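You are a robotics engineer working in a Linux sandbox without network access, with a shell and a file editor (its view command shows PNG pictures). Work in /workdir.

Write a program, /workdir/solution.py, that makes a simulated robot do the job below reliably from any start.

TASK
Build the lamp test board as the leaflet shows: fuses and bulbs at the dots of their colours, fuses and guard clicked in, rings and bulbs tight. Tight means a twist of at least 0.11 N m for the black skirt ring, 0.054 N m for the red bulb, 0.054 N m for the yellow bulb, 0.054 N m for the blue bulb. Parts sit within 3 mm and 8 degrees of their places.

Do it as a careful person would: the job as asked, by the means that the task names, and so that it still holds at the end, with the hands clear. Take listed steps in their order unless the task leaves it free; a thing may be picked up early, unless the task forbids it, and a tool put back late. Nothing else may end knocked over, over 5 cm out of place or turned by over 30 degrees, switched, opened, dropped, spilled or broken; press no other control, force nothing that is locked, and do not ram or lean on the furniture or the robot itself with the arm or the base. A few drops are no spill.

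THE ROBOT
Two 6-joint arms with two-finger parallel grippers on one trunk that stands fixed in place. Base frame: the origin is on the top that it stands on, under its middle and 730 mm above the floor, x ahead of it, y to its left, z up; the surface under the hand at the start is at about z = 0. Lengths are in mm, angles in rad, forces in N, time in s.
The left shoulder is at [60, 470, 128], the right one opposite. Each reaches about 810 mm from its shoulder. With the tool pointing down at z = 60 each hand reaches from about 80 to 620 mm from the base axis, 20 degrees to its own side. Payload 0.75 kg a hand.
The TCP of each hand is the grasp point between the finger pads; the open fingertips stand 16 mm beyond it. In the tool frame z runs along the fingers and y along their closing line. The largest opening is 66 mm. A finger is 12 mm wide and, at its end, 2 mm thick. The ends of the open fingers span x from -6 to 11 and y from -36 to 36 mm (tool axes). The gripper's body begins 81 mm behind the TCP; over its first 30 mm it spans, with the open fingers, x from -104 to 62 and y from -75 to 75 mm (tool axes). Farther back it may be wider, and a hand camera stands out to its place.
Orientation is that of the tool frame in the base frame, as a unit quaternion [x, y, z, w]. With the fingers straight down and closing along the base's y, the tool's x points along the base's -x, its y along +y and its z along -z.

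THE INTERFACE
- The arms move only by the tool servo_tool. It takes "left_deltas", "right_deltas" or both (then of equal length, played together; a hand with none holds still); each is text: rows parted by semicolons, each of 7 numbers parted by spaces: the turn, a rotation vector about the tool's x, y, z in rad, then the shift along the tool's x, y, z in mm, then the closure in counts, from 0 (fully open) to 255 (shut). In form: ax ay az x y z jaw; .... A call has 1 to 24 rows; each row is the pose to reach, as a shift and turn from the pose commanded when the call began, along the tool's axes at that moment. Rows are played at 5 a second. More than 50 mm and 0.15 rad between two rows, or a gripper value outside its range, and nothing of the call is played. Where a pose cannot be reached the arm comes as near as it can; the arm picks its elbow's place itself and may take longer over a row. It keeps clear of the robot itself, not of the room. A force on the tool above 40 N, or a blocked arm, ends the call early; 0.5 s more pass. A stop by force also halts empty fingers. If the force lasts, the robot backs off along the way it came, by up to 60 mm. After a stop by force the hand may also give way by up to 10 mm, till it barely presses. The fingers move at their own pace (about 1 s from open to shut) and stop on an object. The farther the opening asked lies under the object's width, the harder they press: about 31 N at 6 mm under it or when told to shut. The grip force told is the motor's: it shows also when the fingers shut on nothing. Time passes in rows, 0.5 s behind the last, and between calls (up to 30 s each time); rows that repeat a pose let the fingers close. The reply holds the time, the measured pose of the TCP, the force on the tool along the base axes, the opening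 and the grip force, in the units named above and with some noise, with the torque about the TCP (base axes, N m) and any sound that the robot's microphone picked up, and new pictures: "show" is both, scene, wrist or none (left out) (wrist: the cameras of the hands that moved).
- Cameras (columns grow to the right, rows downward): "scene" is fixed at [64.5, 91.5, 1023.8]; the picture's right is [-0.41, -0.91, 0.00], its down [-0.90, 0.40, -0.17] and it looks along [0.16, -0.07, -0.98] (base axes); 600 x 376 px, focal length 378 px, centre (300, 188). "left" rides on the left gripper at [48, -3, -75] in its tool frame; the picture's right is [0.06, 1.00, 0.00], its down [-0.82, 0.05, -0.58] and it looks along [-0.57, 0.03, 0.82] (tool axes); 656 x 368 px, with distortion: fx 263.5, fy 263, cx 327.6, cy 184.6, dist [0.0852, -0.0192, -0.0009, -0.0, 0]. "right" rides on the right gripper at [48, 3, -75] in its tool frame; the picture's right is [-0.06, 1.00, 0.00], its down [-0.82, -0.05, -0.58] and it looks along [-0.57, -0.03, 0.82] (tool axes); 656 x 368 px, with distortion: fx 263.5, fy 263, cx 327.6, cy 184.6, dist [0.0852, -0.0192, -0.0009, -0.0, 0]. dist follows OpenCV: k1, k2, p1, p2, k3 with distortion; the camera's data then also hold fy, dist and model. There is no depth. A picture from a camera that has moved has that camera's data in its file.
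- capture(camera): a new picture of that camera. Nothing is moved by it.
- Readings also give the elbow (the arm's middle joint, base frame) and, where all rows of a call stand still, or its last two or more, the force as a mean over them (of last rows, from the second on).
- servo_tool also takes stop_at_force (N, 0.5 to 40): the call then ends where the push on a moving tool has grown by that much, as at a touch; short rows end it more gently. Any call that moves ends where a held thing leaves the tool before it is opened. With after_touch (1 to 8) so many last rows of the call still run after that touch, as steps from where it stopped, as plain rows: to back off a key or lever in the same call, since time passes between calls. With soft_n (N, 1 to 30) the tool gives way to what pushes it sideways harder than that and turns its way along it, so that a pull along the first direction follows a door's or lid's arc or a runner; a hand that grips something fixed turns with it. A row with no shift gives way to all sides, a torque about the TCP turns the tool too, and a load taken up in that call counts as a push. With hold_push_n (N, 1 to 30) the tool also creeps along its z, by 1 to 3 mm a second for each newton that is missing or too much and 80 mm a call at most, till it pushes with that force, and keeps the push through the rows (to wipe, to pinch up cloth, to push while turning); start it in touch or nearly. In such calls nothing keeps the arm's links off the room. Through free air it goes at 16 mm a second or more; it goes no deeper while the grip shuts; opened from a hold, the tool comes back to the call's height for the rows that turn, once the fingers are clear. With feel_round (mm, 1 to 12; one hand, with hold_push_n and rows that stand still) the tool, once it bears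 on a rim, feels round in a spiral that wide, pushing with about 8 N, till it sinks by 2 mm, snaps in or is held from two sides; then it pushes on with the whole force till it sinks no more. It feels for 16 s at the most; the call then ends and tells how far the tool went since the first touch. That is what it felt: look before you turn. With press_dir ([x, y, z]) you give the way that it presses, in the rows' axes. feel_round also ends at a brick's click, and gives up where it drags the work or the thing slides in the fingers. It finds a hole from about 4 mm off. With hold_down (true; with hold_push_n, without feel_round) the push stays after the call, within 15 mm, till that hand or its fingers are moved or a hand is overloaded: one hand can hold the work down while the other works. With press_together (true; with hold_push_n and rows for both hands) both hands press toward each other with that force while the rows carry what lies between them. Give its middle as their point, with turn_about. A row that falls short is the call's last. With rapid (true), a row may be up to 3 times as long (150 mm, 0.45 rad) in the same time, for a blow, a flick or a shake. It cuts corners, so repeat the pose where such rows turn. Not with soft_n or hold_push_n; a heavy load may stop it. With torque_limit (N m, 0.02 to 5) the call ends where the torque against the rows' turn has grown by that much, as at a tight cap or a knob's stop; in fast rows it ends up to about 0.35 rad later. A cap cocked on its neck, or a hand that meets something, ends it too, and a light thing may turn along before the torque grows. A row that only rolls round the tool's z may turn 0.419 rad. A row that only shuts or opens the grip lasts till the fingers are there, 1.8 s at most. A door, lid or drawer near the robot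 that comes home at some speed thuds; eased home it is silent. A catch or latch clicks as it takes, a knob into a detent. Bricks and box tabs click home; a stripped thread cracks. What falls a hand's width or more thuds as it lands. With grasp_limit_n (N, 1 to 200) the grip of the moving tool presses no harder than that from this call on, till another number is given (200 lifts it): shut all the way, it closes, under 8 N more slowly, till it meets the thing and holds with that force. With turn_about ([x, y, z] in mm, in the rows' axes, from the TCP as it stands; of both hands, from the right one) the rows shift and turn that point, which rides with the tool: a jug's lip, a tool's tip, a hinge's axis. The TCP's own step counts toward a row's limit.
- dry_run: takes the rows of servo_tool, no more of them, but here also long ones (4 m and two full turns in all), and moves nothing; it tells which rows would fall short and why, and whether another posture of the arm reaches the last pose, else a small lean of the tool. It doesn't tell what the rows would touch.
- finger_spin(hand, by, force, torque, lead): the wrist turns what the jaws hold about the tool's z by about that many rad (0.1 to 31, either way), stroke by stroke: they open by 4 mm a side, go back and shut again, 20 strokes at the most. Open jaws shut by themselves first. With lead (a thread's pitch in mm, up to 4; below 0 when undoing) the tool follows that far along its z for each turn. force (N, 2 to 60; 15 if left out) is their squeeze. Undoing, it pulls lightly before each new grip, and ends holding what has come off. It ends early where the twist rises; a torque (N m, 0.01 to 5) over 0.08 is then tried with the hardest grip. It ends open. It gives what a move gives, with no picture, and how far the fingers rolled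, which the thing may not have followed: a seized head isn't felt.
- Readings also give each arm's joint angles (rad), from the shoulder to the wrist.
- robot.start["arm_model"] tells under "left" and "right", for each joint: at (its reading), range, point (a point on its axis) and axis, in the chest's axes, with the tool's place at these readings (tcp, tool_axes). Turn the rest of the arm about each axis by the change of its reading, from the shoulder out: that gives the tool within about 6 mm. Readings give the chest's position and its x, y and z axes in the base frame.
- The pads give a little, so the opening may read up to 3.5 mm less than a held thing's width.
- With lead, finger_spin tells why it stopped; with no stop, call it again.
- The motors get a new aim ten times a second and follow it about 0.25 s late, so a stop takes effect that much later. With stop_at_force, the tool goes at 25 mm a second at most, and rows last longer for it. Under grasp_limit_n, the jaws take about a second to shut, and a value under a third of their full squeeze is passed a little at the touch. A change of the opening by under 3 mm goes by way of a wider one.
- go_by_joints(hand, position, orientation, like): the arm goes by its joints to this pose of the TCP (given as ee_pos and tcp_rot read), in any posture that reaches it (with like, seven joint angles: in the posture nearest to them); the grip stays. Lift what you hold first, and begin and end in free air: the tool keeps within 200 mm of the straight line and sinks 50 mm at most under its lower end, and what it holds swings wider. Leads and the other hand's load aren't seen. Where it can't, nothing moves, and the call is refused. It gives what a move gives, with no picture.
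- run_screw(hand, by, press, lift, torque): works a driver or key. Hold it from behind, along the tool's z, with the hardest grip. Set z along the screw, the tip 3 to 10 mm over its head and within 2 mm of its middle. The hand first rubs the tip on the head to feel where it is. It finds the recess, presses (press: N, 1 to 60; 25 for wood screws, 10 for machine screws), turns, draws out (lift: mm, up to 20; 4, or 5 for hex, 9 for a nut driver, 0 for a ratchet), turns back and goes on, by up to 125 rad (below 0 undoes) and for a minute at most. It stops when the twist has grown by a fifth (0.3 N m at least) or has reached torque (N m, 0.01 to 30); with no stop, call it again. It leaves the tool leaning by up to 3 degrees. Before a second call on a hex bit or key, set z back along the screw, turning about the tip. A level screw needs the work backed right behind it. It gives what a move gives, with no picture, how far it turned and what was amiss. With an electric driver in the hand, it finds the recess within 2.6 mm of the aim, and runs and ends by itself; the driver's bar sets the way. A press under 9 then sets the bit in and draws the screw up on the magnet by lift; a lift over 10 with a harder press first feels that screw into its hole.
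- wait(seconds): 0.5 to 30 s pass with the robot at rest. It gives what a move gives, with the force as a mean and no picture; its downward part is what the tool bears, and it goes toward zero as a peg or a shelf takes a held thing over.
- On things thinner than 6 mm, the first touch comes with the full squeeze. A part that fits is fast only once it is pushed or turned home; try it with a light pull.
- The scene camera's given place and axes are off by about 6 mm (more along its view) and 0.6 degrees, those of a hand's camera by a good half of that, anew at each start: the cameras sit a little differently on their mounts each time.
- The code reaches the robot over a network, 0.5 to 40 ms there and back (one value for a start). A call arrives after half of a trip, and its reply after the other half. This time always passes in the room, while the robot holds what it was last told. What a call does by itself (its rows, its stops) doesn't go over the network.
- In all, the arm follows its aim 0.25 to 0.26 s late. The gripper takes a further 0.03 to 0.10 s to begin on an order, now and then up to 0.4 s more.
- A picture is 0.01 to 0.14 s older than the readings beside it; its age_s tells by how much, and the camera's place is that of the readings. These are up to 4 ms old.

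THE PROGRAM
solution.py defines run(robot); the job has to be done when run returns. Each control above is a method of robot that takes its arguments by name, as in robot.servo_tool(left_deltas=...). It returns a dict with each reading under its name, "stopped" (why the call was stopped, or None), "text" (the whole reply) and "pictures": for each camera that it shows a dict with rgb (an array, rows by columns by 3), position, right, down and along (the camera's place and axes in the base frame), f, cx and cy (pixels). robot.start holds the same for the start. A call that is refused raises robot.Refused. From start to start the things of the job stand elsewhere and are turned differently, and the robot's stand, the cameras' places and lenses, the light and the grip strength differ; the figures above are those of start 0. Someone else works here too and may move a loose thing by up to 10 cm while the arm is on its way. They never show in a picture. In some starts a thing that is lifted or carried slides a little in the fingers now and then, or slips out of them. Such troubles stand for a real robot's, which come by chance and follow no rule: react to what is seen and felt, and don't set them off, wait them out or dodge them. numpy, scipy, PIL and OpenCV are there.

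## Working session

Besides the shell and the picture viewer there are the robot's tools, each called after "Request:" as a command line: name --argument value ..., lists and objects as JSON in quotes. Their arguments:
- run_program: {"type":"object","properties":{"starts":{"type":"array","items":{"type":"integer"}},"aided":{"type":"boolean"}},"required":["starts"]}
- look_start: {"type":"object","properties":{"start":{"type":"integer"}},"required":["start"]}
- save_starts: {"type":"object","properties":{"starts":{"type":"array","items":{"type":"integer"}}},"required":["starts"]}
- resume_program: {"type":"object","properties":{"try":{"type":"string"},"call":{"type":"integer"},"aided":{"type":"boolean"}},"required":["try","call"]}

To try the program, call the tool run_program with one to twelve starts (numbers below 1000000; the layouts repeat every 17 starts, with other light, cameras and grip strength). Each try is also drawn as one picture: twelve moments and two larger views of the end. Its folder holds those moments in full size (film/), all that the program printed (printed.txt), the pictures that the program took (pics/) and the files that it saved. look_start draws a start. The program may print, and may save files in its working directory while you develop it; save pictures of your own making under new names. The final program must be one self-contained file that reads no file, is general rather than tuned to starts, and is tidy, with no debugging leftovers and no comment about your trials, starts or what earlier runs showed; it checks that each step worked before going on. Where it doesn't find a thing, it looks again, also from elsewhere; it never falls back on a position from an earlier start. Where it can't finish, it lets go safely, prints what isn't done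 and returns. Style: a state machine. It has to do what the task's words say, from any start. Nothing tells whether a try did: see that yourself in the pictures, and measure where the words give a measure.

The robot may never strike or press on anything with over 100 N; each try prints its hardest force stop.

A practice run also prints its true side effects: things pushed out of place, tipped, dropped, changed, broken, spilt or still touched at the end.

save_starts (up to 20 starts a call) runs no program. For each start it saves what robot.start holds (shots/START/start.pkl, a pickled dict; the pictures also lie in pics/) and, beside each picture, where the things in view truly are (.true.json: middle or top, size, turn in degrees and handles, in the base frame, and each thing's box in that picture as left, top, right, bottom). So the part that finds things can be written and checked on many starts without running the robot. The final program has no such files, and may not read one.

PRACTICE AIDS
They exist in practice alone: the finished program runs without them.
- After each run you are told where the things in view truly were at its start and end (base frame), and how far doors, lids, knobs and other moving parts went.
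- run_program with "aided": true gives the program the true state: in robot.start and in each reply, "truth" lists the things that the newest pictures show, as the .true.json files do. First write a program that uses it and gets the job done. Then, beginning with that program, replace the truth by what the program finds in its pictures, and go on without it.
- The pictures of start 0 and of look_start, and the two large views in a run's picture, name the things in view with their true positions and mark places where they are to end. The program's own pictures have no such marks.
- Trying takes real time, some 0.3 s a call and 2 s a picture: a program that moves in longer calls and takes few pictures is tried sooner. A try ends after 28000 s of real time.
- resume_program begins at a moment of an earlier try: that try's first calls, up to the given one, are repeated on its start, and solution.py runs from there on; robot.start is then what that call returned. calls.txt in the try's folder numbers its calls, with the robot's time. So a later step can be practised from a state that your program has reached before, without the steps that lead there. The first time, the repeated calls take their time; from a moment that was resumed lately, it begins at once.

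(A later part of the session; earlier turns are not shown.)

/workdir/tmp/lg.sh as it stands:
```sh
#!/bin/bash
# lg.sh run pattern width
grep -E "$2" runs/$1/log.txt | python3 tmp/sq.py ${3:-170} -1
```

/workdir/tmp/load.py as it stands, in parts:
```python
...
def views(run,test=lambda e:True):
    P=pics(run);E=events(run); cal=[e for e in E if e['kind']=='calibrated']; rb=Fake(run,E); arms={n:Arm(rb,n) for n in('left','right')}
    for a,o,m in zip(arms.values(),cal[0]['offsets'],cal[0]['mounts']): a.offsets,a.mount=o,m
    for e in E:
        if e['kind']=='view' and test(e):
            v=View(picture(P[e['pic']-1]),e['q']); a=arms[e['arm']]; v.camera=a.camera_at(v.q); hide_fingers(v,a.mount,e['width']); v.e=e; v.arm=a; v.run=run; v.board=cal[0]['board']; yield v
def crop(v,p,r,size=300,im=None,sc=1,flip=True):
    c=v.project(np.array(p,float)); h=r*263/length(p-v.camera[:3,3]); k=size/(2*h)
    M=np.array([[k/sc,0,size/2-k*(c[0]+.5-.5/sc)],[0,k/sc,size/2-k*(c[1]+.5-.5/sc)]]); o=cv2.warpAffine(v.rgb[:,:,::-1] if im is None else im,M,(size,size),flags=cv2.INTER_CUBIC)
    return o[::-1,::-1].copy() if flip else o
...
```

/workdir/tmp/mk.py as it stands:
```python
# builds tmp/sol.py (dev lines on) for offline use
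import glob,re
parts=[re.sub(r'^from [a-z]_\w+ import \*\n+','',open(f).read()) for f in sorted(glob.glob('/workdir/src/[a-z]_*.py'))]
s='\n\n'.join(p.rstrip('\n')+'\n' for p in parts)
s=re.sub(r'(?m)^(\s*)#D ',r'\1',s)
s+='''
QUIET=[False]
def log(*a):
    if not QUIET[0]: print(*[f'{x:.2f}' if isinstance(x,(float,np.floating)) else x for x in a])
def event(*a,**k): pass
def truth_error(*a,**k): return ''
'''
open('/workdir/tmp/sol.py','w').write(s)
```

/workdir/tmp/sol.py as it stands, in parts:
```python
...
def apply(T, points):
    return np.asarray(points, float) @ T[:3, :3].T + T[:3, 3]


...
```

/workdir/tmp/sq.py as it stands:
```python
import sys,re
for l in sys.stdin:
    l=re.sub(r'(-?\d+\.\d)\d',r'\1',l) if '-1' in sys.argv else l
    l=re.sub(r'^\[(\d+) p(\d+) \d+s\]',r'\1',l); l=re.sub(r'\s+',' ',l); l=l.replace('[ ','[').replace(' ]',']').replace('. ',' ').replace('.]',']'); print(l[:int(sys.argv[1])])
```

Request:
run_program --starts '[34,35,36,39,40,41,42,46]' --aided true

```text
start 34: the program ran to its end; ended at 215 s after 109 calls; force stops 0; side effects: none; picture: runs/018_start34/film.png
truly, at the start (base frame, mm): wooden lamp base middle [242.0, -43.0, 17.0], turned -84.0 degrees; cream holder foot middle [93.0, 14.0, 12.0], turned 65.0 degrees; brass lamp shell middle [175.0, -272.0, 13.0], turned 11.0 degrees; cream holder foot middle [194.0, 200.0, 12.0], turned 99.0 degrees; brass lamp shell middle [252.0, -369.0, 13.0], turned -98.0 degrees; cream holder foot middle [369.0, 265.0, 12.0], turned 67.0 degrees; brass lamp shell middle [511.0, -286.0, 13.0], turned 2.0 degrees; black skirt ring middle [65.0, -196.0, 14.0], turned 43.0 degrees; red bulb middle [408.0, 33.0, 41.0], turned -106.0 degrees; red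 fuse middle [367.0, -223.0, 9.0], turned -162.0 degrees; black skirt ring middle [269.0, -254.0, 14.0], turned -113.0 degrees; yellow bulb middle [391.0, -24.0, 41.0], turned -106.0 degrees; yellow fuse middle [370.0, -116.0, 14.0], turned -88.0 degrees; black skirt ring middle [341.0, -320.0, 14.0], turned 104.0 degrees; blue bulb middle [424.0, 91.0, 41.0], turned -106.0 degrees; blue fuse middle [371.0, -166.0, 14.0], turned -88.0 degrees
truly, at the end (base frame, mm): wooden lamp base middle [242.0, -43.0, 17.0], turned -84.0 degrees; cream holder foot middle [93.0, 14.0, 12.0], turned 65.0 degrees; brass lamp shell middle [175.0, -272.0, 13.0], turned 11.0 degrees; cream holder foot middle [194.0, 200.0, 12.0], turned 99.0 degrees; brass lamp shell middle [252.0, -369.0, 13.0], turned -98.0 degrees; cream holder foot middle [369.0, 265.0, 12.0], turned 67.0 degrees; brass lamp shell middle [511.0, -286.0, 13.0], turned 2.0 degrees; black skirt ring middle [65.0, -196.0, 14.0], turned 43.0 degrees; red bulb middle [408.0, 33.0, 41.0], turned -106.0 degrees; red fuse middle [366.0, -214.0, 9.0], turned -162.0 degrees; black skirt ring middle [269.0, -254.0, 14.0], turned -113.0 degrees; yellow bulb middle [391.0, -24.0, 41.0], turned -106.0 degrees; yellow fuse middle [320.0, -120.0, 6.0], turned -84.0 degrees; black skirt ring middle [341.0, -320.0, 14.0], turned 104.0 degrees; blue bulb middle [424.0, 91.0, 41.0], turned -106.0 degrees; blue fuse middle [352.0, -157.0, 14.0], turned -73.0 degrees
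ER_COST + 0.3 else ():
                 ~~~~~~~~~~~~~~^^^^^^^^
  File "solution.py", line 1518, in stopovers
    free = np.array([min(self.solids.clearance(place), room.at(room.bare, place)) - size for place in places[keep]])
                         ~~~~~~~~~~~~~~~~~~~~~^^^^^^^
  File "solution.py", line 898, in clearance
    aside = (points[:, :2] @ self.normals - self.extents).max(2)
             ~~~~~~^^^^^^^
IndexError: too many indices for array: array is 1-dimensional, but 2 were indexed

start 35: the program ran to its end; ended at 342 s after 171 calls; force stops 0; side effects: none; picture: runs/018_start35/film.png
truly, at the start (base frame, mm): wooden lamp base middle [312.0, 111.0, 17.0], turned -92.0 degrees; cream holder foot middle [65.0, 220.0, 12.0], turned -9.0 degrees; brass lamp shell middle [110.0, 14.0, 13.0], turned 120.0 degrees; cream holder foot middle [149.0, 148.0, 12.0], turned -139.0 degrees; brass lamp shell middle [346.0, -82.0, 13.0], turned -23.0 degrees; cream holder foot middle [344.0, 338.0, 12.0], turned 54.0 degrees; brass lamp shell middle [465.0, -209.0, 13.0], turned -158.0 degrees; black skirt ring middle [243.0, -95.0, 14.0], turned -177.0 degrees; red bulb middle [442.0, 168.0, 41.0], turned -89.0 degrees; red fuse middle [420.0, -67.0, 14.0], turned -87.0 degrees; black skirt ring middle [327.0, -172.0, 14.0], turned -87.0 degrees; yellow bulb middle [444.0, 108.0, 41.0], turned -89.0 degrees; yellow fuse middle [414.0, 32.0, 14.0], turned -87.0 degrees; black skirt ring middle [440.0, -141.0, 14.0], turned -83.0 degrees; blue bulb middle [463.0, 353.0, 37.0], turned -170.0 degrees; blue fuse middle [417.0, -17.0, 14.0], turned -87.0 degrees
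truly, at the end (base frame, mm): wooden lamp base middle [312.0, 111.0, 17.0], turned -92.0 degrees; cream holder foot middle [65.0, 220.0, 12.0], turned -9.0 degrees; brass lamp shell middle [110.0, 14.0, 13.0], turned 120.0 degrees; cream holder foot middle [149.0, 148.0, 12.0], turned -139.0 degrees; brass lamp shell middle [346.0, -82.0, 13.0], turned -23.0 degrees; cream holder foot middle [344.0, 338.0, 12.0], turned 54.0 degrees; brass lamp shell middle [465.0, -209.0, 13.0], turned -158.0 degrees; black skirt ring middle [243.0, -95.0, 14.0], turned -177.0 degrees; red bulb middle [442.0, 168.0, 41.0], turned -89.0 degrees; red fuse middle [379.0, 17.0, 5.0], turned -94.0 degrees; black skirt ring middle [327.0, -172.0, 14.0], turned -87.0 degrees; yellow bulb middle [444.0, 108.0, 41.0], turned -89.0 degrees; yellow fuse middle [414.0, 32.0, 14.0], turned -86.0 degrees; black skirt ring middle [440.0, -141.0, 14.0], turned -83.0 degrees; blue bulb middle [463.0, 353.0, 37.0], turned -170.0 degrees; blue fuse middle [268.0, 63.0, 31.0], turned -93.0 degrees
ER_COST + 0.3 else ():
                 ~~~~~~~~~~~~~~^^^^^^^^
  File "solution.py", line 1518, in stopovers
    free = np.array([min(self.solids.clearance(place), room.at(room.bare, place)) - size for place in places[keep]])
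                         ~~~~~~~~~~~~~~~~~~~~~^^^^^^^
  File "solution.py", line 898, in clearance
    aside = (points[:, :2] @ self.normals - self.extents).max(2)
             ~~~~~~^^^^^^^
IndexError: too many indices for array: array is 1-dimensional, but 2 were indexed

start 36: the program ran to its end; ended at 248 s after 107 calls; force stops 0; side effects: none; picture: runs/018_start36/film.png
truly, at the start (base frame, mm): wooden lamp base middle [255.0, -80.0, 17.0], turned -90.0 degrees; cream holder foot middle [293.0, 143.0, 12.0], turned 156.0 degrees; brass lamp shell middle [42.0, -175.0, 13.0], turned 77.0 degrees; cream holder foot middle [176.0, 274.0, 12.0], turned 107.0 degrees; brass lamp shell middle [473.0, -385.0, 13.0], turned -156.0 degrees; cream holder foot middle [353.0, 284.0, 12.0], turned -166.0 degrees; brass lamp shell middle [10.0, -114.0, 13.0], turned -101.0 degrees; black skirt ring middle [237.0, -321.0, 14.0], turned 88.0 degrees; red bulb middle [406.0, 4.0, 41.0], turned -84.0 degrees; red fuse middle [395.0, -252.0, 5.0], turned -92.0 degrees; black skirt ring middle [320.0, -291.0, 14.0], turned 12.0 degrees; yellow bulb middle [413.0, -56.0, 41.0], turned -84.0 degrees; yellow fuse middle [370.0, -125.0, 14.0], turned -90.0 degrees; black skirt ring middle [366.0, -361.0, 14.0], turned 167.0 degrees; blue bulb middle [259.0, 219.0, 37.0], turned -15.0 degrees; blue fuse middle [370.0, -175.0, 14.0], turned -90.0 degrees
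truly, at the end (base frame, mm): wooden lamp base middle [255.0, -80.0, 17.0], turned -90.0 degrees; cream holder foot middle [293.0, 143.0, 12.0], turned 156.0 degrees; brass lamp shell middle [42.0, -175.0, 13.0], turned 77.0 degrees; cream holder foot middle [176.0, 274.0, 12.0], turned 107.0 degrees; brass lamp shell middle [473.0, -385.0, 13.0], turned -156.0 degrees; cream holder foot middle [353.0, 284.0, 12.0], turned -166.0 degrees; brass lamp shell middle [10.0, -114.0, 13.0], turned -101.0 degrees; black skirt ring middle [237.0, -321.0, 14.0], turned 88.0 degrees; red bulb middle [406.0, 4.0, 41.0], turned -84.0 degrees; red fuse middle [395.0, -252.0, 5.0], turned -92.0 degrees; black skirt ring middle [320.0, -291.0, 14.0], turned 12.0 degrees; yellow bulb middle [413.0, -56.0, 41.0], turned -84.0 degrees; yellow fuse middle [370.0, -125.0, 14.0], turned -90.0 degrees; black skirt ring middle [366.0, -361.0, 14.0], turned 167.0 degrees; blue bulb middle [259.0, 219.0, 37.0], turned -15.0 degrees; blue fuse middle [370.0, -175.0, 14.0], turned -90.0 degrees
ER_COST + 0.3 else ():
                 ~~~~~~~~~~~~~~^^^^^^^^
  File "solution.py", line 1518, in stopovers
    free = np.array([min(self.solids.clearance(place), room.at(room.bare, place)) - size for place in places[keep]])
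                         ~~~~~~~~~~~~~~~~~~~~~^^^^^^^
  File "solution.py", line 898, in clearance
    aside = (points[:, :2] @ self.normals - self.extents).max(2)
             ~~~~~~^^^^^^^
IndexError: too many indices for array: array is 1-dimensional, but 2 were indexed

start 39: the program ran to its end; ended at 284 s after 147 calls; force stops 0; side effects: none; picture: runs/018_start39/film.png
truly, at the start (base frame, mm): wooden lamp base middle [316.0, 17.0, 17.0], turned -90.0 degrees; cream holder foot middle [354.0, 219.0, 12.0], turned -149.0 degrees; brass lamp shell middle [115.0, 3.0, 13.0], turned -39.0 degrees; cream holder foot middle [376.0, 352.0, 12.0], turned -86.0 degrees; brass lamp shell middle [204.0, 37.0, 13.0], turned -1.0 degrees; cream holder foot middle [470.0, 307.0, 12.0], turned 73.0 degrees; brass lamp shell middle [343.0, -259.0, 13.0], turned -153.0 degrees; black skirt ring middle [106.0, -139.0, 14.0], turned -122.0 degrees; red bulb middle [442.0, 136.0, 41.0], turned -100.0 degrees; red fuse middle [425.0, -112.0, 14.0], turned -86.0 degrees; black skirt ring middle [234.0, -215.0, 14.0], turned -119.0 degrees; yellow bulb middle [432.0, 77.0, 41.0], turned -100.0 degrees; yellow fuse middle [418.0, -12.0, 14.0], turned -86.0 degrees; black skirt ring middle [463.0, -185.0, 14.0], turned -129.0 degrees; blue bulb middle [453.0, 195.0, 41.0], turned -100.0 degrees; blue fuse middle [421.0, -62.0, 14.0], turned -86.0 degrees
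truly, at the end (base frame, mm): wooden lamp base middle [316.0, 17.0, 17.0], turned -90.0 degrees; cream holder foot middle [354.0, 219.0, 12.0], turned -149.0 degrees; brass lamp shell middle [115.0, 3.0, 13.0], turned -39.0 degrees; cream holder foot middle [376.0, 352.0, 12.0], turned -86.0 degrees; brass lamp shell middle [204.0, 37.0, 13.0], turned -1.0 degrees; cream holder foot middle [470.0, 307.0, 12.0], turned 73.0 degrees; brass lamp shell middle [343.0, -259.0, 13.0], turned -153.0 degrees; black skirt ring middle [106.0, -139.0, 14.0], turned -122.0 degrees; red bulb middle [442.0, 136.0, 41.0], turned -100.0 degrees; red fuse middle [425.0, -112.0, 14.0], turned -86.0 degrees; black skirt ring middle [234.0, -215.0, 14.0], turned -119.0 degrees; yellow bulb middle [432.0, 77.0, 41.0], turned -100.0 degrees; yellow fuse middle [274.0, 17.0, 31.0], turned -90.0 degrees; black skirt ring middle [463.0, -185.0, 14.0], turned -129.0 degrees; blue bulb middle [453.0, 195.0, 41.0], turned -100.0 degrees; blue fuse middle [274.0, -33.0, 31.0], turned -90.0 degrees
ER_COST + 0.3 else ():
                 ~~~~~~~~~~~~~~^^^^^^^^
  File "solution.py", line 1518, in stopovers
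    free = np.array([min(self.solids.clearance(place), room.at(room.bare, place)) - size for place in places[keep]])
                         ~~~~~~~~~~~~~~~~~~~~~^^^^^^^
  File "solution.py", line 898, in clearance
    aside = (points[:, :2] @ self.normals - self.extents).max(2)
             ~~~~~~^^^^^^^
IndexError: too many indices for array: array is 1-dimensional, but 2 were indexed

start 40: the program ran to its end; ended at 399 s after 272 calls; force stops 0; side effects: none; picture: runs/018_start40/film.png
truly, at the start (base frame, mm): wooden lamp base middle [208.0, 84.0, 17.0], turned 95.0 degrees; cream holder foot middle [133.0, 345.0, 12.0], turned 97.0 degrees; brass lamp shell middle [54.0, -217.0, 13.0], turned 19.0 degrees; cream holder foot middle [340.0, 382.0, 12.0], turned 165.0 degrees; brass lamp shell middle [109.0, -286.0, 13.0], turned -21.0 degrees; cream holder foot middle [394.0, 299.0, 12.0], turned -82.0 degrees; brass lamp shell middle [420.0, -299.0, 13.0], turned 151.0 degrees; black skirt ring middle [168.0, -121.0, 14.0], turned -47.0 degrees; red bulb middle [334.0, 166.0, 41.0], turned -88.0 degrees; red fuse middle [278.0, -233.0, 5.0], turned 26.0 degrees; black skirt ring middle [190.0, -210.0, 14.0], turned -97.0 degrees; yellow bulb middle [336.0, 106.0, 41.0], turned -88.0 degrees; yellow fuse middle [357.0, -2.0, 5.0], turned -103.0 degrees; black skirt ring middle [342.0, -251.0, 14.0], turned -72.0 degrees; blue bulb middle [332.0, 226.0, 41.0], turned -88.0 degrees; blue fuse middle [321.0, -27.0, 14.0], turned -92.0 degrees
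truly, at the end (base frame, mm): wooden lamp base middle [209.0, 84.0, 17.0], turned 95.0 degrees; cream holder foot middle [185.0, 83.0, 31.0], turned 95.0 degrees; brass lamp shell middle [54.0, -217.0, 13.0], turned 19.0 degrees; cream holder foot middle [176.0, 176.0, 31.0], turned 95.0 degrees; brass lamp shell middle [109.0, -286.0, 13.0], turned -21.0 degrees; cream holder foot middle [194.0, -13.0, 31.0], turned -85.0 degrees; brass lamp shell middle [420.0, -299.0, 13.0], turned 151.0 degrees; black skirt ring middle [168.0, -121.0, 14.0], turned -47.0 degrees; red bulb middle [334.0, 166.0, 41.0], turned -88.0 degrees; black skirt ring middle [190.0, -210.0, 14.0], turned -97.0 degrees; yellow bulb middle [336.0, 106.0, 41.0], turned -88.0 degrees; yellow fuse middle [251.0, 87.0, 31.0], turned -85.0 degrees; black skirt ring middle [342.0, -251.0, 14.0], turned -72.0 degrees; blue bulb middle [332.0, 226.0, 41.0], turned -88.0 degrees; blue fuse middle [246.0, 137.0, 31.0], turned -85.0 degrees; clear fuse guard middle [250.0, 88.0, 30.0], turned -85.0 degrees
ER_COST + 0.3 else ():
                 ~~~~~~~~~~~~~~^^^^^^^^
  File "solution.py", line 1518, in stopovers
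    free = np.array([min(self.solids.clearance(place), room.at(room.bare, place)) - size for place in places[keep]])
                         ~~~~~~~~~~~~~~~~~~~~~^^^^^^^
  File "solution.py", line 898, in clearance
    aside = (points[:, :2] @ self.normals - self.extents).max(2)
             ~~~~~~^^^^^^^
IndexError: too many indices for array: array is 1-dimensional, but 2 were indexed

start 41: the program ran to its end; ended at 95 s after 49 calls; force stops 0; side effects: none; picture: runs/018_start41/film.png
truly, at the start (base frame, mm): wooden lamp base middle [103.0, 227.0, 17.0], turned -70.0 degrees; cream holder foot middle [208.0, -17.0, 12.0], turned 120.0 degrees; brass lamp shell middle [218.0, -240.0, 13.0], turned 133.0 degrees; cream holder foot middle [299.0, 301.0, 12.0], turned -177.0 degrees; brass lamp shell middle [214.0, -126.0, 13.0], turned -40.0 degrees; cream holder foot middle [403.0, 296.0, 12.0], turned 143.0 degrees; brass lamp shell middle [413.0, -318.0, 13.0], turned 158.0 degrees; black skirt ring middle [305.0, -305.0, 14.0], turned -14.0 degrees; red bulb middle [360.0, 87.0, 41.0], turned -71.0 degrees; red fuse middle [278.0, -162.0, 14.0], turned -120.0 degrees; black skirt ring middle [340.0, -232.0, 14.0], turned -102.0 degrees; yellow bulb middle [380.0, 31.0, 41.0], turned -71.0 degrees; yellow fuse middle [340.0, -55.0, 12.0], turned 70.0 degrees; black skirt ring middle [487.0, -281.0, 14.0], turned -2.0 degrees; blue bulb middle [337.0, 208.0, 20.0], turned 12.0 degrees; blue fuse middle [304.0, -119.0, 14.0], turned -120.0 degrees
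truly, at the end (base frame, mm): wooden lamp base middle [103.0, 227.0, 17.0], turned -70.0 degrees; cream holder foot middle [208.0, -17.0, 12.0], turned 120.0 degrees; brass lamp shell middle [218.0, -240.0, 13.0], turned 133.0 degrees; cream holder foot middle [299.0, 301.0, 12.0], turned -177.0 degrees; brass lamp shell middle [214.0, -126.0, 13.0], turned -40.0 degrees; cream holder foot middle [403.0, 296.0, 12.0], turned 143.0 degrees; brass lamp shell middle [413.0, -318.0, 13.0], turned 158.0 degrees; black skirt ring middle [305.0, -305.0, 14.0], turned -14.0 degrees; red bulb middle [360.0, 87.0, 41.0], turned -71.0 degrees; red fuse middle [278.0, -162.0, 14.0], turned -120.0 degrees; black skirt ring middle [340.0, -232.0, 14.0], turned -102.0 degrees; yellow bulb middle [380.0, 31.0, 41.0], turned -71.0 degrees; yellow fuse middle [340.0, -55.0, 12.0], turned 70.0 degrees; black skirt ring middle [487.0, -281.0, 14.0], turned -2.0 degrees; blue bulb middle [337.0, 208.0, 20.0], turned 12.0 degrees; blue fuse middle [304.0, -119.0, 14.0], turned -120.0 degrees
ER_COST + 0.3 else ():
                 ~~~~~~~~~~~~~~^^^^^^^^
  File "solution.py", line 1518, in stopovers
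    free = np.array([min(self.solids.clearance(place), room.at(room.bare, place)) - size for place in places[keep]])
                         ~~~~~~~~~~~~~~~~~~~~~^^^^^^^
  File "solution.py", line 898, in clearance
    aside = (points[:, :2] @ self.normals - self.extents).max(2)
             ~~~~~~^^^^^^^
IndexError: too many indices for array: array is 1-dimensional, but 2 were indexed

start 42: the program ran to its end; ended at 253 s after 158 calls; force stops 0; side effects: none; picture: runs/018_start42/film.png
truly, at the start (base frame, mm): wooden lamp base middle [257.0, -131.0, 17.0], turned -90.0 degrees; cream holder foot middle [117.0, -56.0, 12.0], turned 5.0 degrees; brass lamp shell middle [363.0, -284.0, 13.0], turned -143.0 degrees; cream holder foot middle [197.0, 184.0, 12.0], turned 166.0 degrees; brass lamp shell middle [80.0, -299.0, 13.0], turned -166.0 degrees; cream holder foot middle [398.0, 146.0, 12.0], turned 128.0 degrees; brass lamp shell middle [147.0, -159.0, 13.0], turned -18.0 degrees; black skirt ring middle [63.0, -174.0, 14.0], turned -41.0 degrees; red bulb middle [302.0, 124.0, 41.0], turned -83.0 degrees; red fuse middle [368.0, -184.0, 14.0], turned -100.0 degrees; black skirt ring middle [283.0, -333.0, 14.0], turned -40.0 degrees; yellow bulb middle [310.0, 65.0, 41.0], turned -83.0 degrees; yellow fuse middle [385.0, -85.0, 14.0], turned -100.0 degrees; black skirt ring middle [359.0, -357.0, 14.0], turned 174.0 degrees; blue bulb middle [294.0, 184.0, 41.0], turned -83.0 degrees; blue fuse middle [376.0, -135.0, 14.0], turned -100.0 degrees
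truly, at the end (base frame, mm): wooden lamp base middle [256.0, -131.0, 17.0], turned -90.0 degrees; cream holder foot middle [117.0, -56.0, 12.0], turned 5.0 degrees; brass lamp shell middle [363.0, -284.0, 13.0], turned -143.0 degrees; cream holder foot middle [197.0, 184.0, 12.0], turned 166.0 degrees; brass lamp shell middle [80.0, -299.0, 13.0], turned -166.0 degrees; cream holder foot middle [398.0, 146.0, 12.0], turned 128.0 degrees; brass lamp shell middle [147.0, -159.0, 13.0], turned -18.0 degrees; black skirt ring middle [63.0, -174.0, 14.0], turned -41.0 degrees; red bulb middle [302.0, 124.0, 41.0], turned -83.0 degrees; red fuse middle [215.0, -80.0, 31.0], turned -90.0 degrees; black skirt ring middle [283.0, -333.0, 14.0], turned -40.0 degrees; yellow bulb middle [310.0, 65.0, 41.0], turned -83.0 degrees; yellow fuse middle [214.0, -130.0, 31.0], turned -90.0 degrees; black skirt ring middle [359.0, -357.0, 14.0], turned 174.0 degrees; blue bulb middle [294.0, 184.0, 41.0], turned -83.0 degrees; blue fuse middle [214.0, -180.0, 31.0], turned -90.0 degrees
ER_COST + 0.3 else ():
                 ~~~~~~~~~~~~~~^^^^^^^^
  File "solution.py", line 1518, in stopovers
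    free = np.array([min(self.solids.clearance(place), room.at(room.bare, place)) - size for place in places[keep]])
                         ~~~~~~~~~~~~~~~~~~~~~^^^^^^^
  File "solution.py", line 898, in clearance
    aside = (points[:, :2] @ self.normals - self.extents).max(2)
             ~~~~~~^^^^^^^
IndexError: too many indices for array: array is 1-dimensional, but 2 were indexed

start 46: the program ran to its end; ended at 241 s after 104 calls; force stops 0; side effects: none; picture: runs/018_start46/film.png
truly, at the start (base frame, mm): wooden lamp base middle [243.0, 89.0, 17.0], turned 51.0 degrees; cream holder foot middle [208.0, 310.0, 12.0], turned 79.0 degrees; brass lamp shell middle [162.0, -250.0, 13.0], turned 177.0 degrees; cream holder foot middle [385.0, 349.0, 12.0], turned 76.0 degrees; brass lamp shell middle [521.0, -252.0, 13.0], turned -22.0 degrees; cream holder foot middle [506.0, 302.0, 12.0], turned 59.0 degrees; brass lamp shell middle [436.0, -220.0, 13.0], turned 154.0 degrees; black skirt ring middle [174.0, -169.0, 14.0], turned 8.0 degrees; red bulb middle [467.0, 141.0, 41.0], turned -98.0 degrees; red fuse middle [434.0, -133.0, 14.0], turned -93.0 degrees; black skirt ring middle [275.0, -255.0, 14.0], turned -100.0 degrees; yellow bulb middle [458.0, 82.0, 41.0], turned -98.0 degrees; yellow fuse middle [440.0, -34.0, 14.0], turned -93.0 degrees; black skirt ring middle [339.0, -147.0, 14.0], turned -134.0 degrees; blue bulb middle [475.0, 201.0, 41.0], turned -98.0 degrees; blue fuse middle [437.0, -84.0, 14.0], turned -93.0 degrees
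truly, at the end (base frame, mm): wooden lamp base middle [243.0, 89.0, 17.0], turned 51.0 degrees; cream holder foot middle [208.0, 310.0, 12.0], turned 79.0 degrees; brass lamp shell middle [162.0, -250.0, 13.0], turned 177.0 degrees; cream holder foot middle [385.0, 349.0, 12.0], turned 76.0 degrees; brass lamp shell middle [521.0, -252.0, 13.0], turned -22.0 degrees; cream holder foot middle [506.0, 302.0, 12.0], turned 59.0 degrees; brass lamp shell middle [436.0, -220.0, 13.0], turned 154.0 degrees; black skirt ring middle [174.0, -169.0, 14.0], turned 8.0 degrees; red bulb middle [467.0, 141.0, 41.0], turned -98.0 degrees; red fuse middle [434.0, -133.0, 14.0], turned -93.0 degrees; black skirt ring middle [275.0, -255.0, 14.0], turned -100.0 degrees; yellow bulb middle [458.0, 82.0, 41.0], turned -98.0 degrees; yellow fuse middle [440.0, -34.0, 14.0], turned -93.0 degrees; black skirt ring middle [339.0, -147.0, 14.0], turned -134.0 degrees; blue bulb middle [475.0, 201.0, 41.0], turned -98.0 degrees; blue fuse middle [437.0, -84.0, 14.0], turned -93.0 degrees
ER_COST + 0.3 else ():
                 ~~~~~~~~~~~~~~^^^^^^^^
  File "solution.py", line 1518, in stopovers
    free = np.array([min(self.solids.clearance(place), room.at(room.bare, place)) - size for place in places[keep]])
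                         ~~~~~~~~~~~~~~~~~~~~~^^^^^^^
  File "solution.py", line 898, in clearance
    aside = (points[:, :2] @ self.normals - self.extents).max(2)
             ~~~~~~^^^^^^^
IndexError: too many indices for array: array is 1-dimensional, but 2 were indexed
```

```bash
cd /workdir && for s in 34 35 36 46; do echo == $s; tmp/lg.sh 018_start$s '\] +(PLAN|seen|closed|sunk|RESULT|TROUBLE|>|stock .*fuse +[0-9]|dry|tight|-- search)' 150 | head -24; done
```

```text
== 34
57 stock blue fuse 0.8(-0,2,-3;-1) 0.6(none at [663 -581 9]) 0.5(none at [540 -188 9]) 
57 stock yellow fuse 0.8(-4,2,-1;-1) 0.4(none at [550 -127 11]) 0.3(none at [568 -140 8]) 
57 stock red fuse 0.7(-2,4,1;2) 0.5(none at [689 -582 8]) 0.5(none at [349 -480 12]) 
57 PLAN red fuse 0.0 right True [365.3 -219.3 10 -0.1 0.4 19.9] [190.3 3 31 0 0 96.8] [2 0 12 0 180 0] 
63 seen 0.8 1.0 [-1.7 -1 -1.2 -0 -0.9 -0.7] (-3,2,-0;1) 
67 closed [-0.8 -0.8 -1.3] w 12.9 32.7 F [-1.2 -1.5 0.5] tw -0.0 lead [-1 -1 1 1 -3 -1] 
67 TROUBLE the fingers missed the red fuse 
69 PLAN red fuse 0.0 right True [364.1 -220.8 8.9 0.1 -0.4 19.2] [190.3 3 31 0 0 96.8] [2 0 12 0 180 0] 
73 seen 0.8 1.0 [0.3 1.7 0.3 0 0.5 0.1] (-3,3,0;0) 
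77 closed [1.1 1.5 -0.1] w 12.9 33.2 F [-0.7 -0.6 -1.7] tw 0.0 lead [0 0 1 -0 -1 0] 
77 TROUBLE the fingers missed the red fuse 
79 PLAN red fuse 0.0 right True [363.7 -219.2 9.2 -0 0.1 19.3] [190.3 3 31 0 0 96.8] [2 0 12 0 180 0] 
83 seen 0.8 1.0 [0.4 3.1 0 0 0.3 -0.3] (-3,3,0;1) 
88 closed [0.1 0.8 -1.3] w 12.9 32.9 F [2.1 2 -0.6] tw 0.0 lead [1 -3 -0 -1 3 0] 
88 TROUBLE the fingers missed the red fuse 
90 PLAN red fuse 0.0 right True [363.1 -216.1 9.2 -0.1 0.4 19] [190.3 3 31 0 0 96.8] [2 0 12 0 180 0] 
94 seen 0.8 1.0 [0.1 3.2 0 0 -0.1 -0.4] (-4,3,0;1) 
101 closed [0.0 -1.2 -0.9] w 12.9 32.8 F [0.5 0.1 -0.8] tw -0.0 lead [-1 -0 0 3 0 -1] 
101 TROUBLE the fingers missed the red fuse 
103 PLAN yellow fuse 0.0 right True [366.4 -113.8 13.1 -2.2 2.1 91.2] [196.2 -46.6 31 0 0 96.8] [2 0 12 0 180 0] 
107 seen 0.0 1.0 [2.9 -0 1.4 -0 -0.7 1.2] (-4,5,0;0) 
107 -- search 
109 stock yellow fuse 0.7(-2,2,2;-2) 0.5(none at [724 -25 11]) 
== 35
57 stock blue fuse 0.7(-4,2,-1;-1) 0.6(none at [315 -718 11]) 0.5(none at [315 -686 13]) 
57 stock yellow fuse 0.7(1,1,-7;-10) 0.3(none at [579 19 12]) 0.3(none at [596 49 11]) 
57 stock red fuse 0.8(-4,2,-2;-0) 0.5(none at [379 -675 10]) 0.5(none at [424 -325 14]) 
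57 PLAN yellow fuse 0.4 left True [415.1 32.5 6.9 -9.7 -0.4 82.9] [266.5 114.2 31 -0 -0 -91.9] [2 0 12 0 180 0] 
59 dry left hand would fall short: row 4, 5, 6 (row 4: joint 6 at its end (1 is at the shoulder); short by 24.0 mm and 0.88 rad; another posture of th
59 PLAN yellow fuse 0.8 left True [415.1 32.5 6.9 0.4 -10 -96.7] [266.5 114.2 31 -0 -0 -91.9] [2 0 12 0 171.4 0] 
63 seen 0.4 1.0 [-0.6 -6.3 2.8 0 -2.1 0.9] (-5,2,-5;-10) 
63 -- search 
67 stock yellow fuse 0.4(none at [612 297 10]) 
75 stock yellow fuse 0.5(none at [583 17 10]) 
85 stock yellow fuse 0.5(none at [569 18 9]) 
87 stock yellow fuse 0.5(none at [585 37 10]) 0.5(none at [605 38 12]) 
94 stock yellow fuse 0.5(none at [616 164 9]) 
109 stock yellow fuse 0.5(none at [574 76 11]) 
118 PLAN blue fuse 0.9 left True [413.3 -15.3 12.5 4.7 -6.1 -88] [264.8 64.2 31 -0 -0 -91.9] [2 0 12 -0 -171.4 -0] 
124 seen 0.9 1.0 [-2.2 -0.4 1 0 1.3 1.6] (-4,4,-1;1) 
134 closed [0.7 -0.9 -0.8] w 8.6 30.6 F [0.4 -0.4 0] tw -0.0 lead [0 -5 5 0 -1 0] 
143 sunk [-0.1 -0.1 4.2] w 8.6 31.5 F [-1.8 8 11.1] tw -0.0 lead [6 24 6 -0 -1 -1] 
145 > servo_tool heard: snap 
150 RESULT blue fuse 0.9 [-0.7 -0.0 0.5] [-0 -0.1 -0.3] base 312,111 -92 | fuse 50,-42 z26-36 y-1 t4 
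150 PLAN red fuse 1.7 left True [416.4 -65.2 12.4 4.6 -6.2 -87.1] [267.3 164.9 31 -0 -0 -91.9] [2 0 12 -0 -162.8 -0] 
154 seen 0.9 1.0 [-2.3 -0.3 0.9 0 1.6 0.7] (-4,4,-1;1) 
159 closed [0.2 0.1 4.0] w 8.0 30.9 F [5.5 -9.2 2.4] tw -0.0 lead [0 0 10 0 -6 2] 
161 > servo_tool stopped in row 9 (left hand): the held thing left the tool; the commanded pose is now the measured one 
== 36
57 stock blue fuse 0.7(-4,1,-2;-10) 0.5(none at [190 -430 8]) 0.5(none at [658 -599 13]) 
57 stock yellow fuse 0.8(-7,0,1;-0) 0.3(none at [551 -125 8]) 0.3(none at [671 4 11]) 
57 stock red fuse 0.7(-5,2,1;13) 0.6(none at [662 -576 12]) 0.5(none at [551 -571 10]) 
57 PLAN blue fuse 0.0 right True [365.7 -174.3 11.6 -0.4 0.4 80.1] [207.7 -128.9 31 0 0 89.9] [2 0 12 0 180 0] 
63 seen 0.5 1.0 [-1.3 1.7 4 -0 1.2 1.5] (-6,-0,2;-8) 
63 -- search 
65 stock blue fuse 0.5(none at [554 122 10]) 0.5(none at [525 -139 10]) 
70 stock blue fuse 0.4(none at [535 -163 11]) 
75 stock blue fuse 0.5(none at [537 45 7]) 
77 stock blue fuse 0.5(none at [560 49 7]) 
101 stock blue fuse 0.5(none at [536 -159 11]) 
107 stock blue fuse 0.6(none at [547 -629 6]) 
== 46
57 stock blue fuse 0.7(6,-1,1;-3) 0.5(none at [607 -112 9]) 0.5(none at [623 -467 13]) 
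57 stock yellow fuse 0.7(8,1,-3;13) 0.4(none at [608 -54 9]) 0.4(none at [604 -102 13]) 
57 stock red fuse 0.6(13,-10,-4;-4) 0.6(none at [379 -715 10]) 0.5(none at [406 -394 13]) 
57 PLAN red fuse 0.4 right True [447.2 -142.8 10 -8.3 -2.1 83.5] [249.8 22.5 31 0 0 50.8] [2 0 12 0 180 0] 
62 seen 0.1 0.9 [0.3 3.6 4 -0.5 2.6 5.9] (9,-9,-1;2) 
62 -- search 
64 stock red fuse 0.5(none at [607 21 9]) 0.5(none at [799 172 12]) 
69 stock red fuse 0.5(none at [427 -397 9]) 0.5(none at [401 -397 9]) 0.5(none at [428 -376 16]) 
84 stock red fuse 0.5(none at [595 -50 10]) 0.5(none at [613 -62 9]) 
93 stock red fuse 0.5(none at [630 69 14]) 
96 stock red fuse 0.5(none at [631 -459 9]) 0.5(none at [430 -378 10]) 0.5(none at [402 -383 11]) 
98 stock red fuse 0.5(none at [605 9 11]) 0.5(none at [407 -395 13]) 
104 stock red fuse 0.6(none at [411 -375 12]) 0.5(none at [433 -376 9]) 
```

```bash
cd /workdir && cat tmp/mont.py | head -12; cat > tmp/show.py <<'E'
# show.py run:pic[:x,y,z[:r]] ...  -> tmp/a.png  (crop round a point; default: 30 mm below the tool)
from load import *
import os
if os.path.exists('tmp/a.png'): os.remove('tmp/a.png')
ims=[]
for a in sys.argv[1:]:
    f=a.split(':'); v=next(views('runs/'+f[0],lambda e:e['pic']==int(f[1])))
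    p=np.array(f[2].split(','),float) if len(f)>2 and ',' in f[2] else apply(v.e['tool'],(0,0,float(f[2]) if len(f)>2 and f[2] else 40))
    ims.append(crop(v,p,float(f[3]) if len(f)>3 else 50,330))
while len(ims)%3 and len(ims)>3: ims.append(ims[0]*0)
cv2.imwrite('tmp/a.png',np.vstack([np.hstack(ims[i:i+3]) for i in range(0,len(ims),3)]))
E
for s in 34 35 36 46; do grep -E "seen" runs/018_start$s/log.txt | cut -c1-14 | tr '\n' ' '; echo; done; tmp/lg.sh 018_start35 '^\[(15[4-9]|16[0-9]) ' 170; python3 tmp/show.py 018_start34:27 018_start34:30 018_start35:27 018_start36:27 018_start46:27 018_start35:56
```

```text
import cv2,numpy as np,sys
def mont(files,cols,scale=1,out='tmp/m.png',labels=None):
    ims=[cv2.imread(f) if isinstance(f,str) else f for f in files]
    ims=[cv2.resize(i,None,fx=scale,fy=scale,interpolation=cv2.INTER_CUBIC if scale>=1 else cv2.INTER_AREA) for i in ims]
    h=max(i.shape[0] for i in ims);w=max(i.shape[1] for i in ims)
    rows=(len(ims)+cols-1)//cols
    M=np.zeros((rows*h,cols*w,3),np.uint8)
    for k,i in enumerate(ims):
        i=i.copy()
        if labels: cv2.putText(i,str(labels[k]),(4,16),0,0.55,(0,255,0),2)
        M[k//cols*h:k//cols*h+i.shape[0],k%cols*w:k%cols*w+i.shape[1]]=i
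    cv2.imwrite(out,M)
[63 p27 150s]  [73 p28 164s]  [83 p29 178s]  [94 p30 193s]  [107 p31 212s] 
[63 p27 146s]  [124 p53 276s] [154 p56 310s] 
[63 p27 151s]  
[62 p27 149s]  
154 seen 0.9 1.0 [-2.3 -0.3 0.9 0 1.6 0.7] (-4,4,-1;1) 
154 -- grasp 
158 grasp [-1.1 2 2.6] w 26.8 0.1 F [-9.8 14.9 -1.2] tw 0.0 lead [0 1 6 0 -14 2] 
159 closed [0.2 0.1 4.0] w 8.0 30.9 F [5.5 -9.2 2.4] tw -0.0 lead [0 0 10 0 -6 2] 
160 -- carry 
161 > servo_tool stopped in row 9 (left hand): the held thing left the tool; the commanded pose is now the measured one 
161 TROUBLE the left arm stopped: stopped in row 9 (left hand): the held thing left the tool; the commanded pose is now the measured one 
161 -- recover 
163 -- search 
166 stock red fuse 
168 stock red fuse 
```

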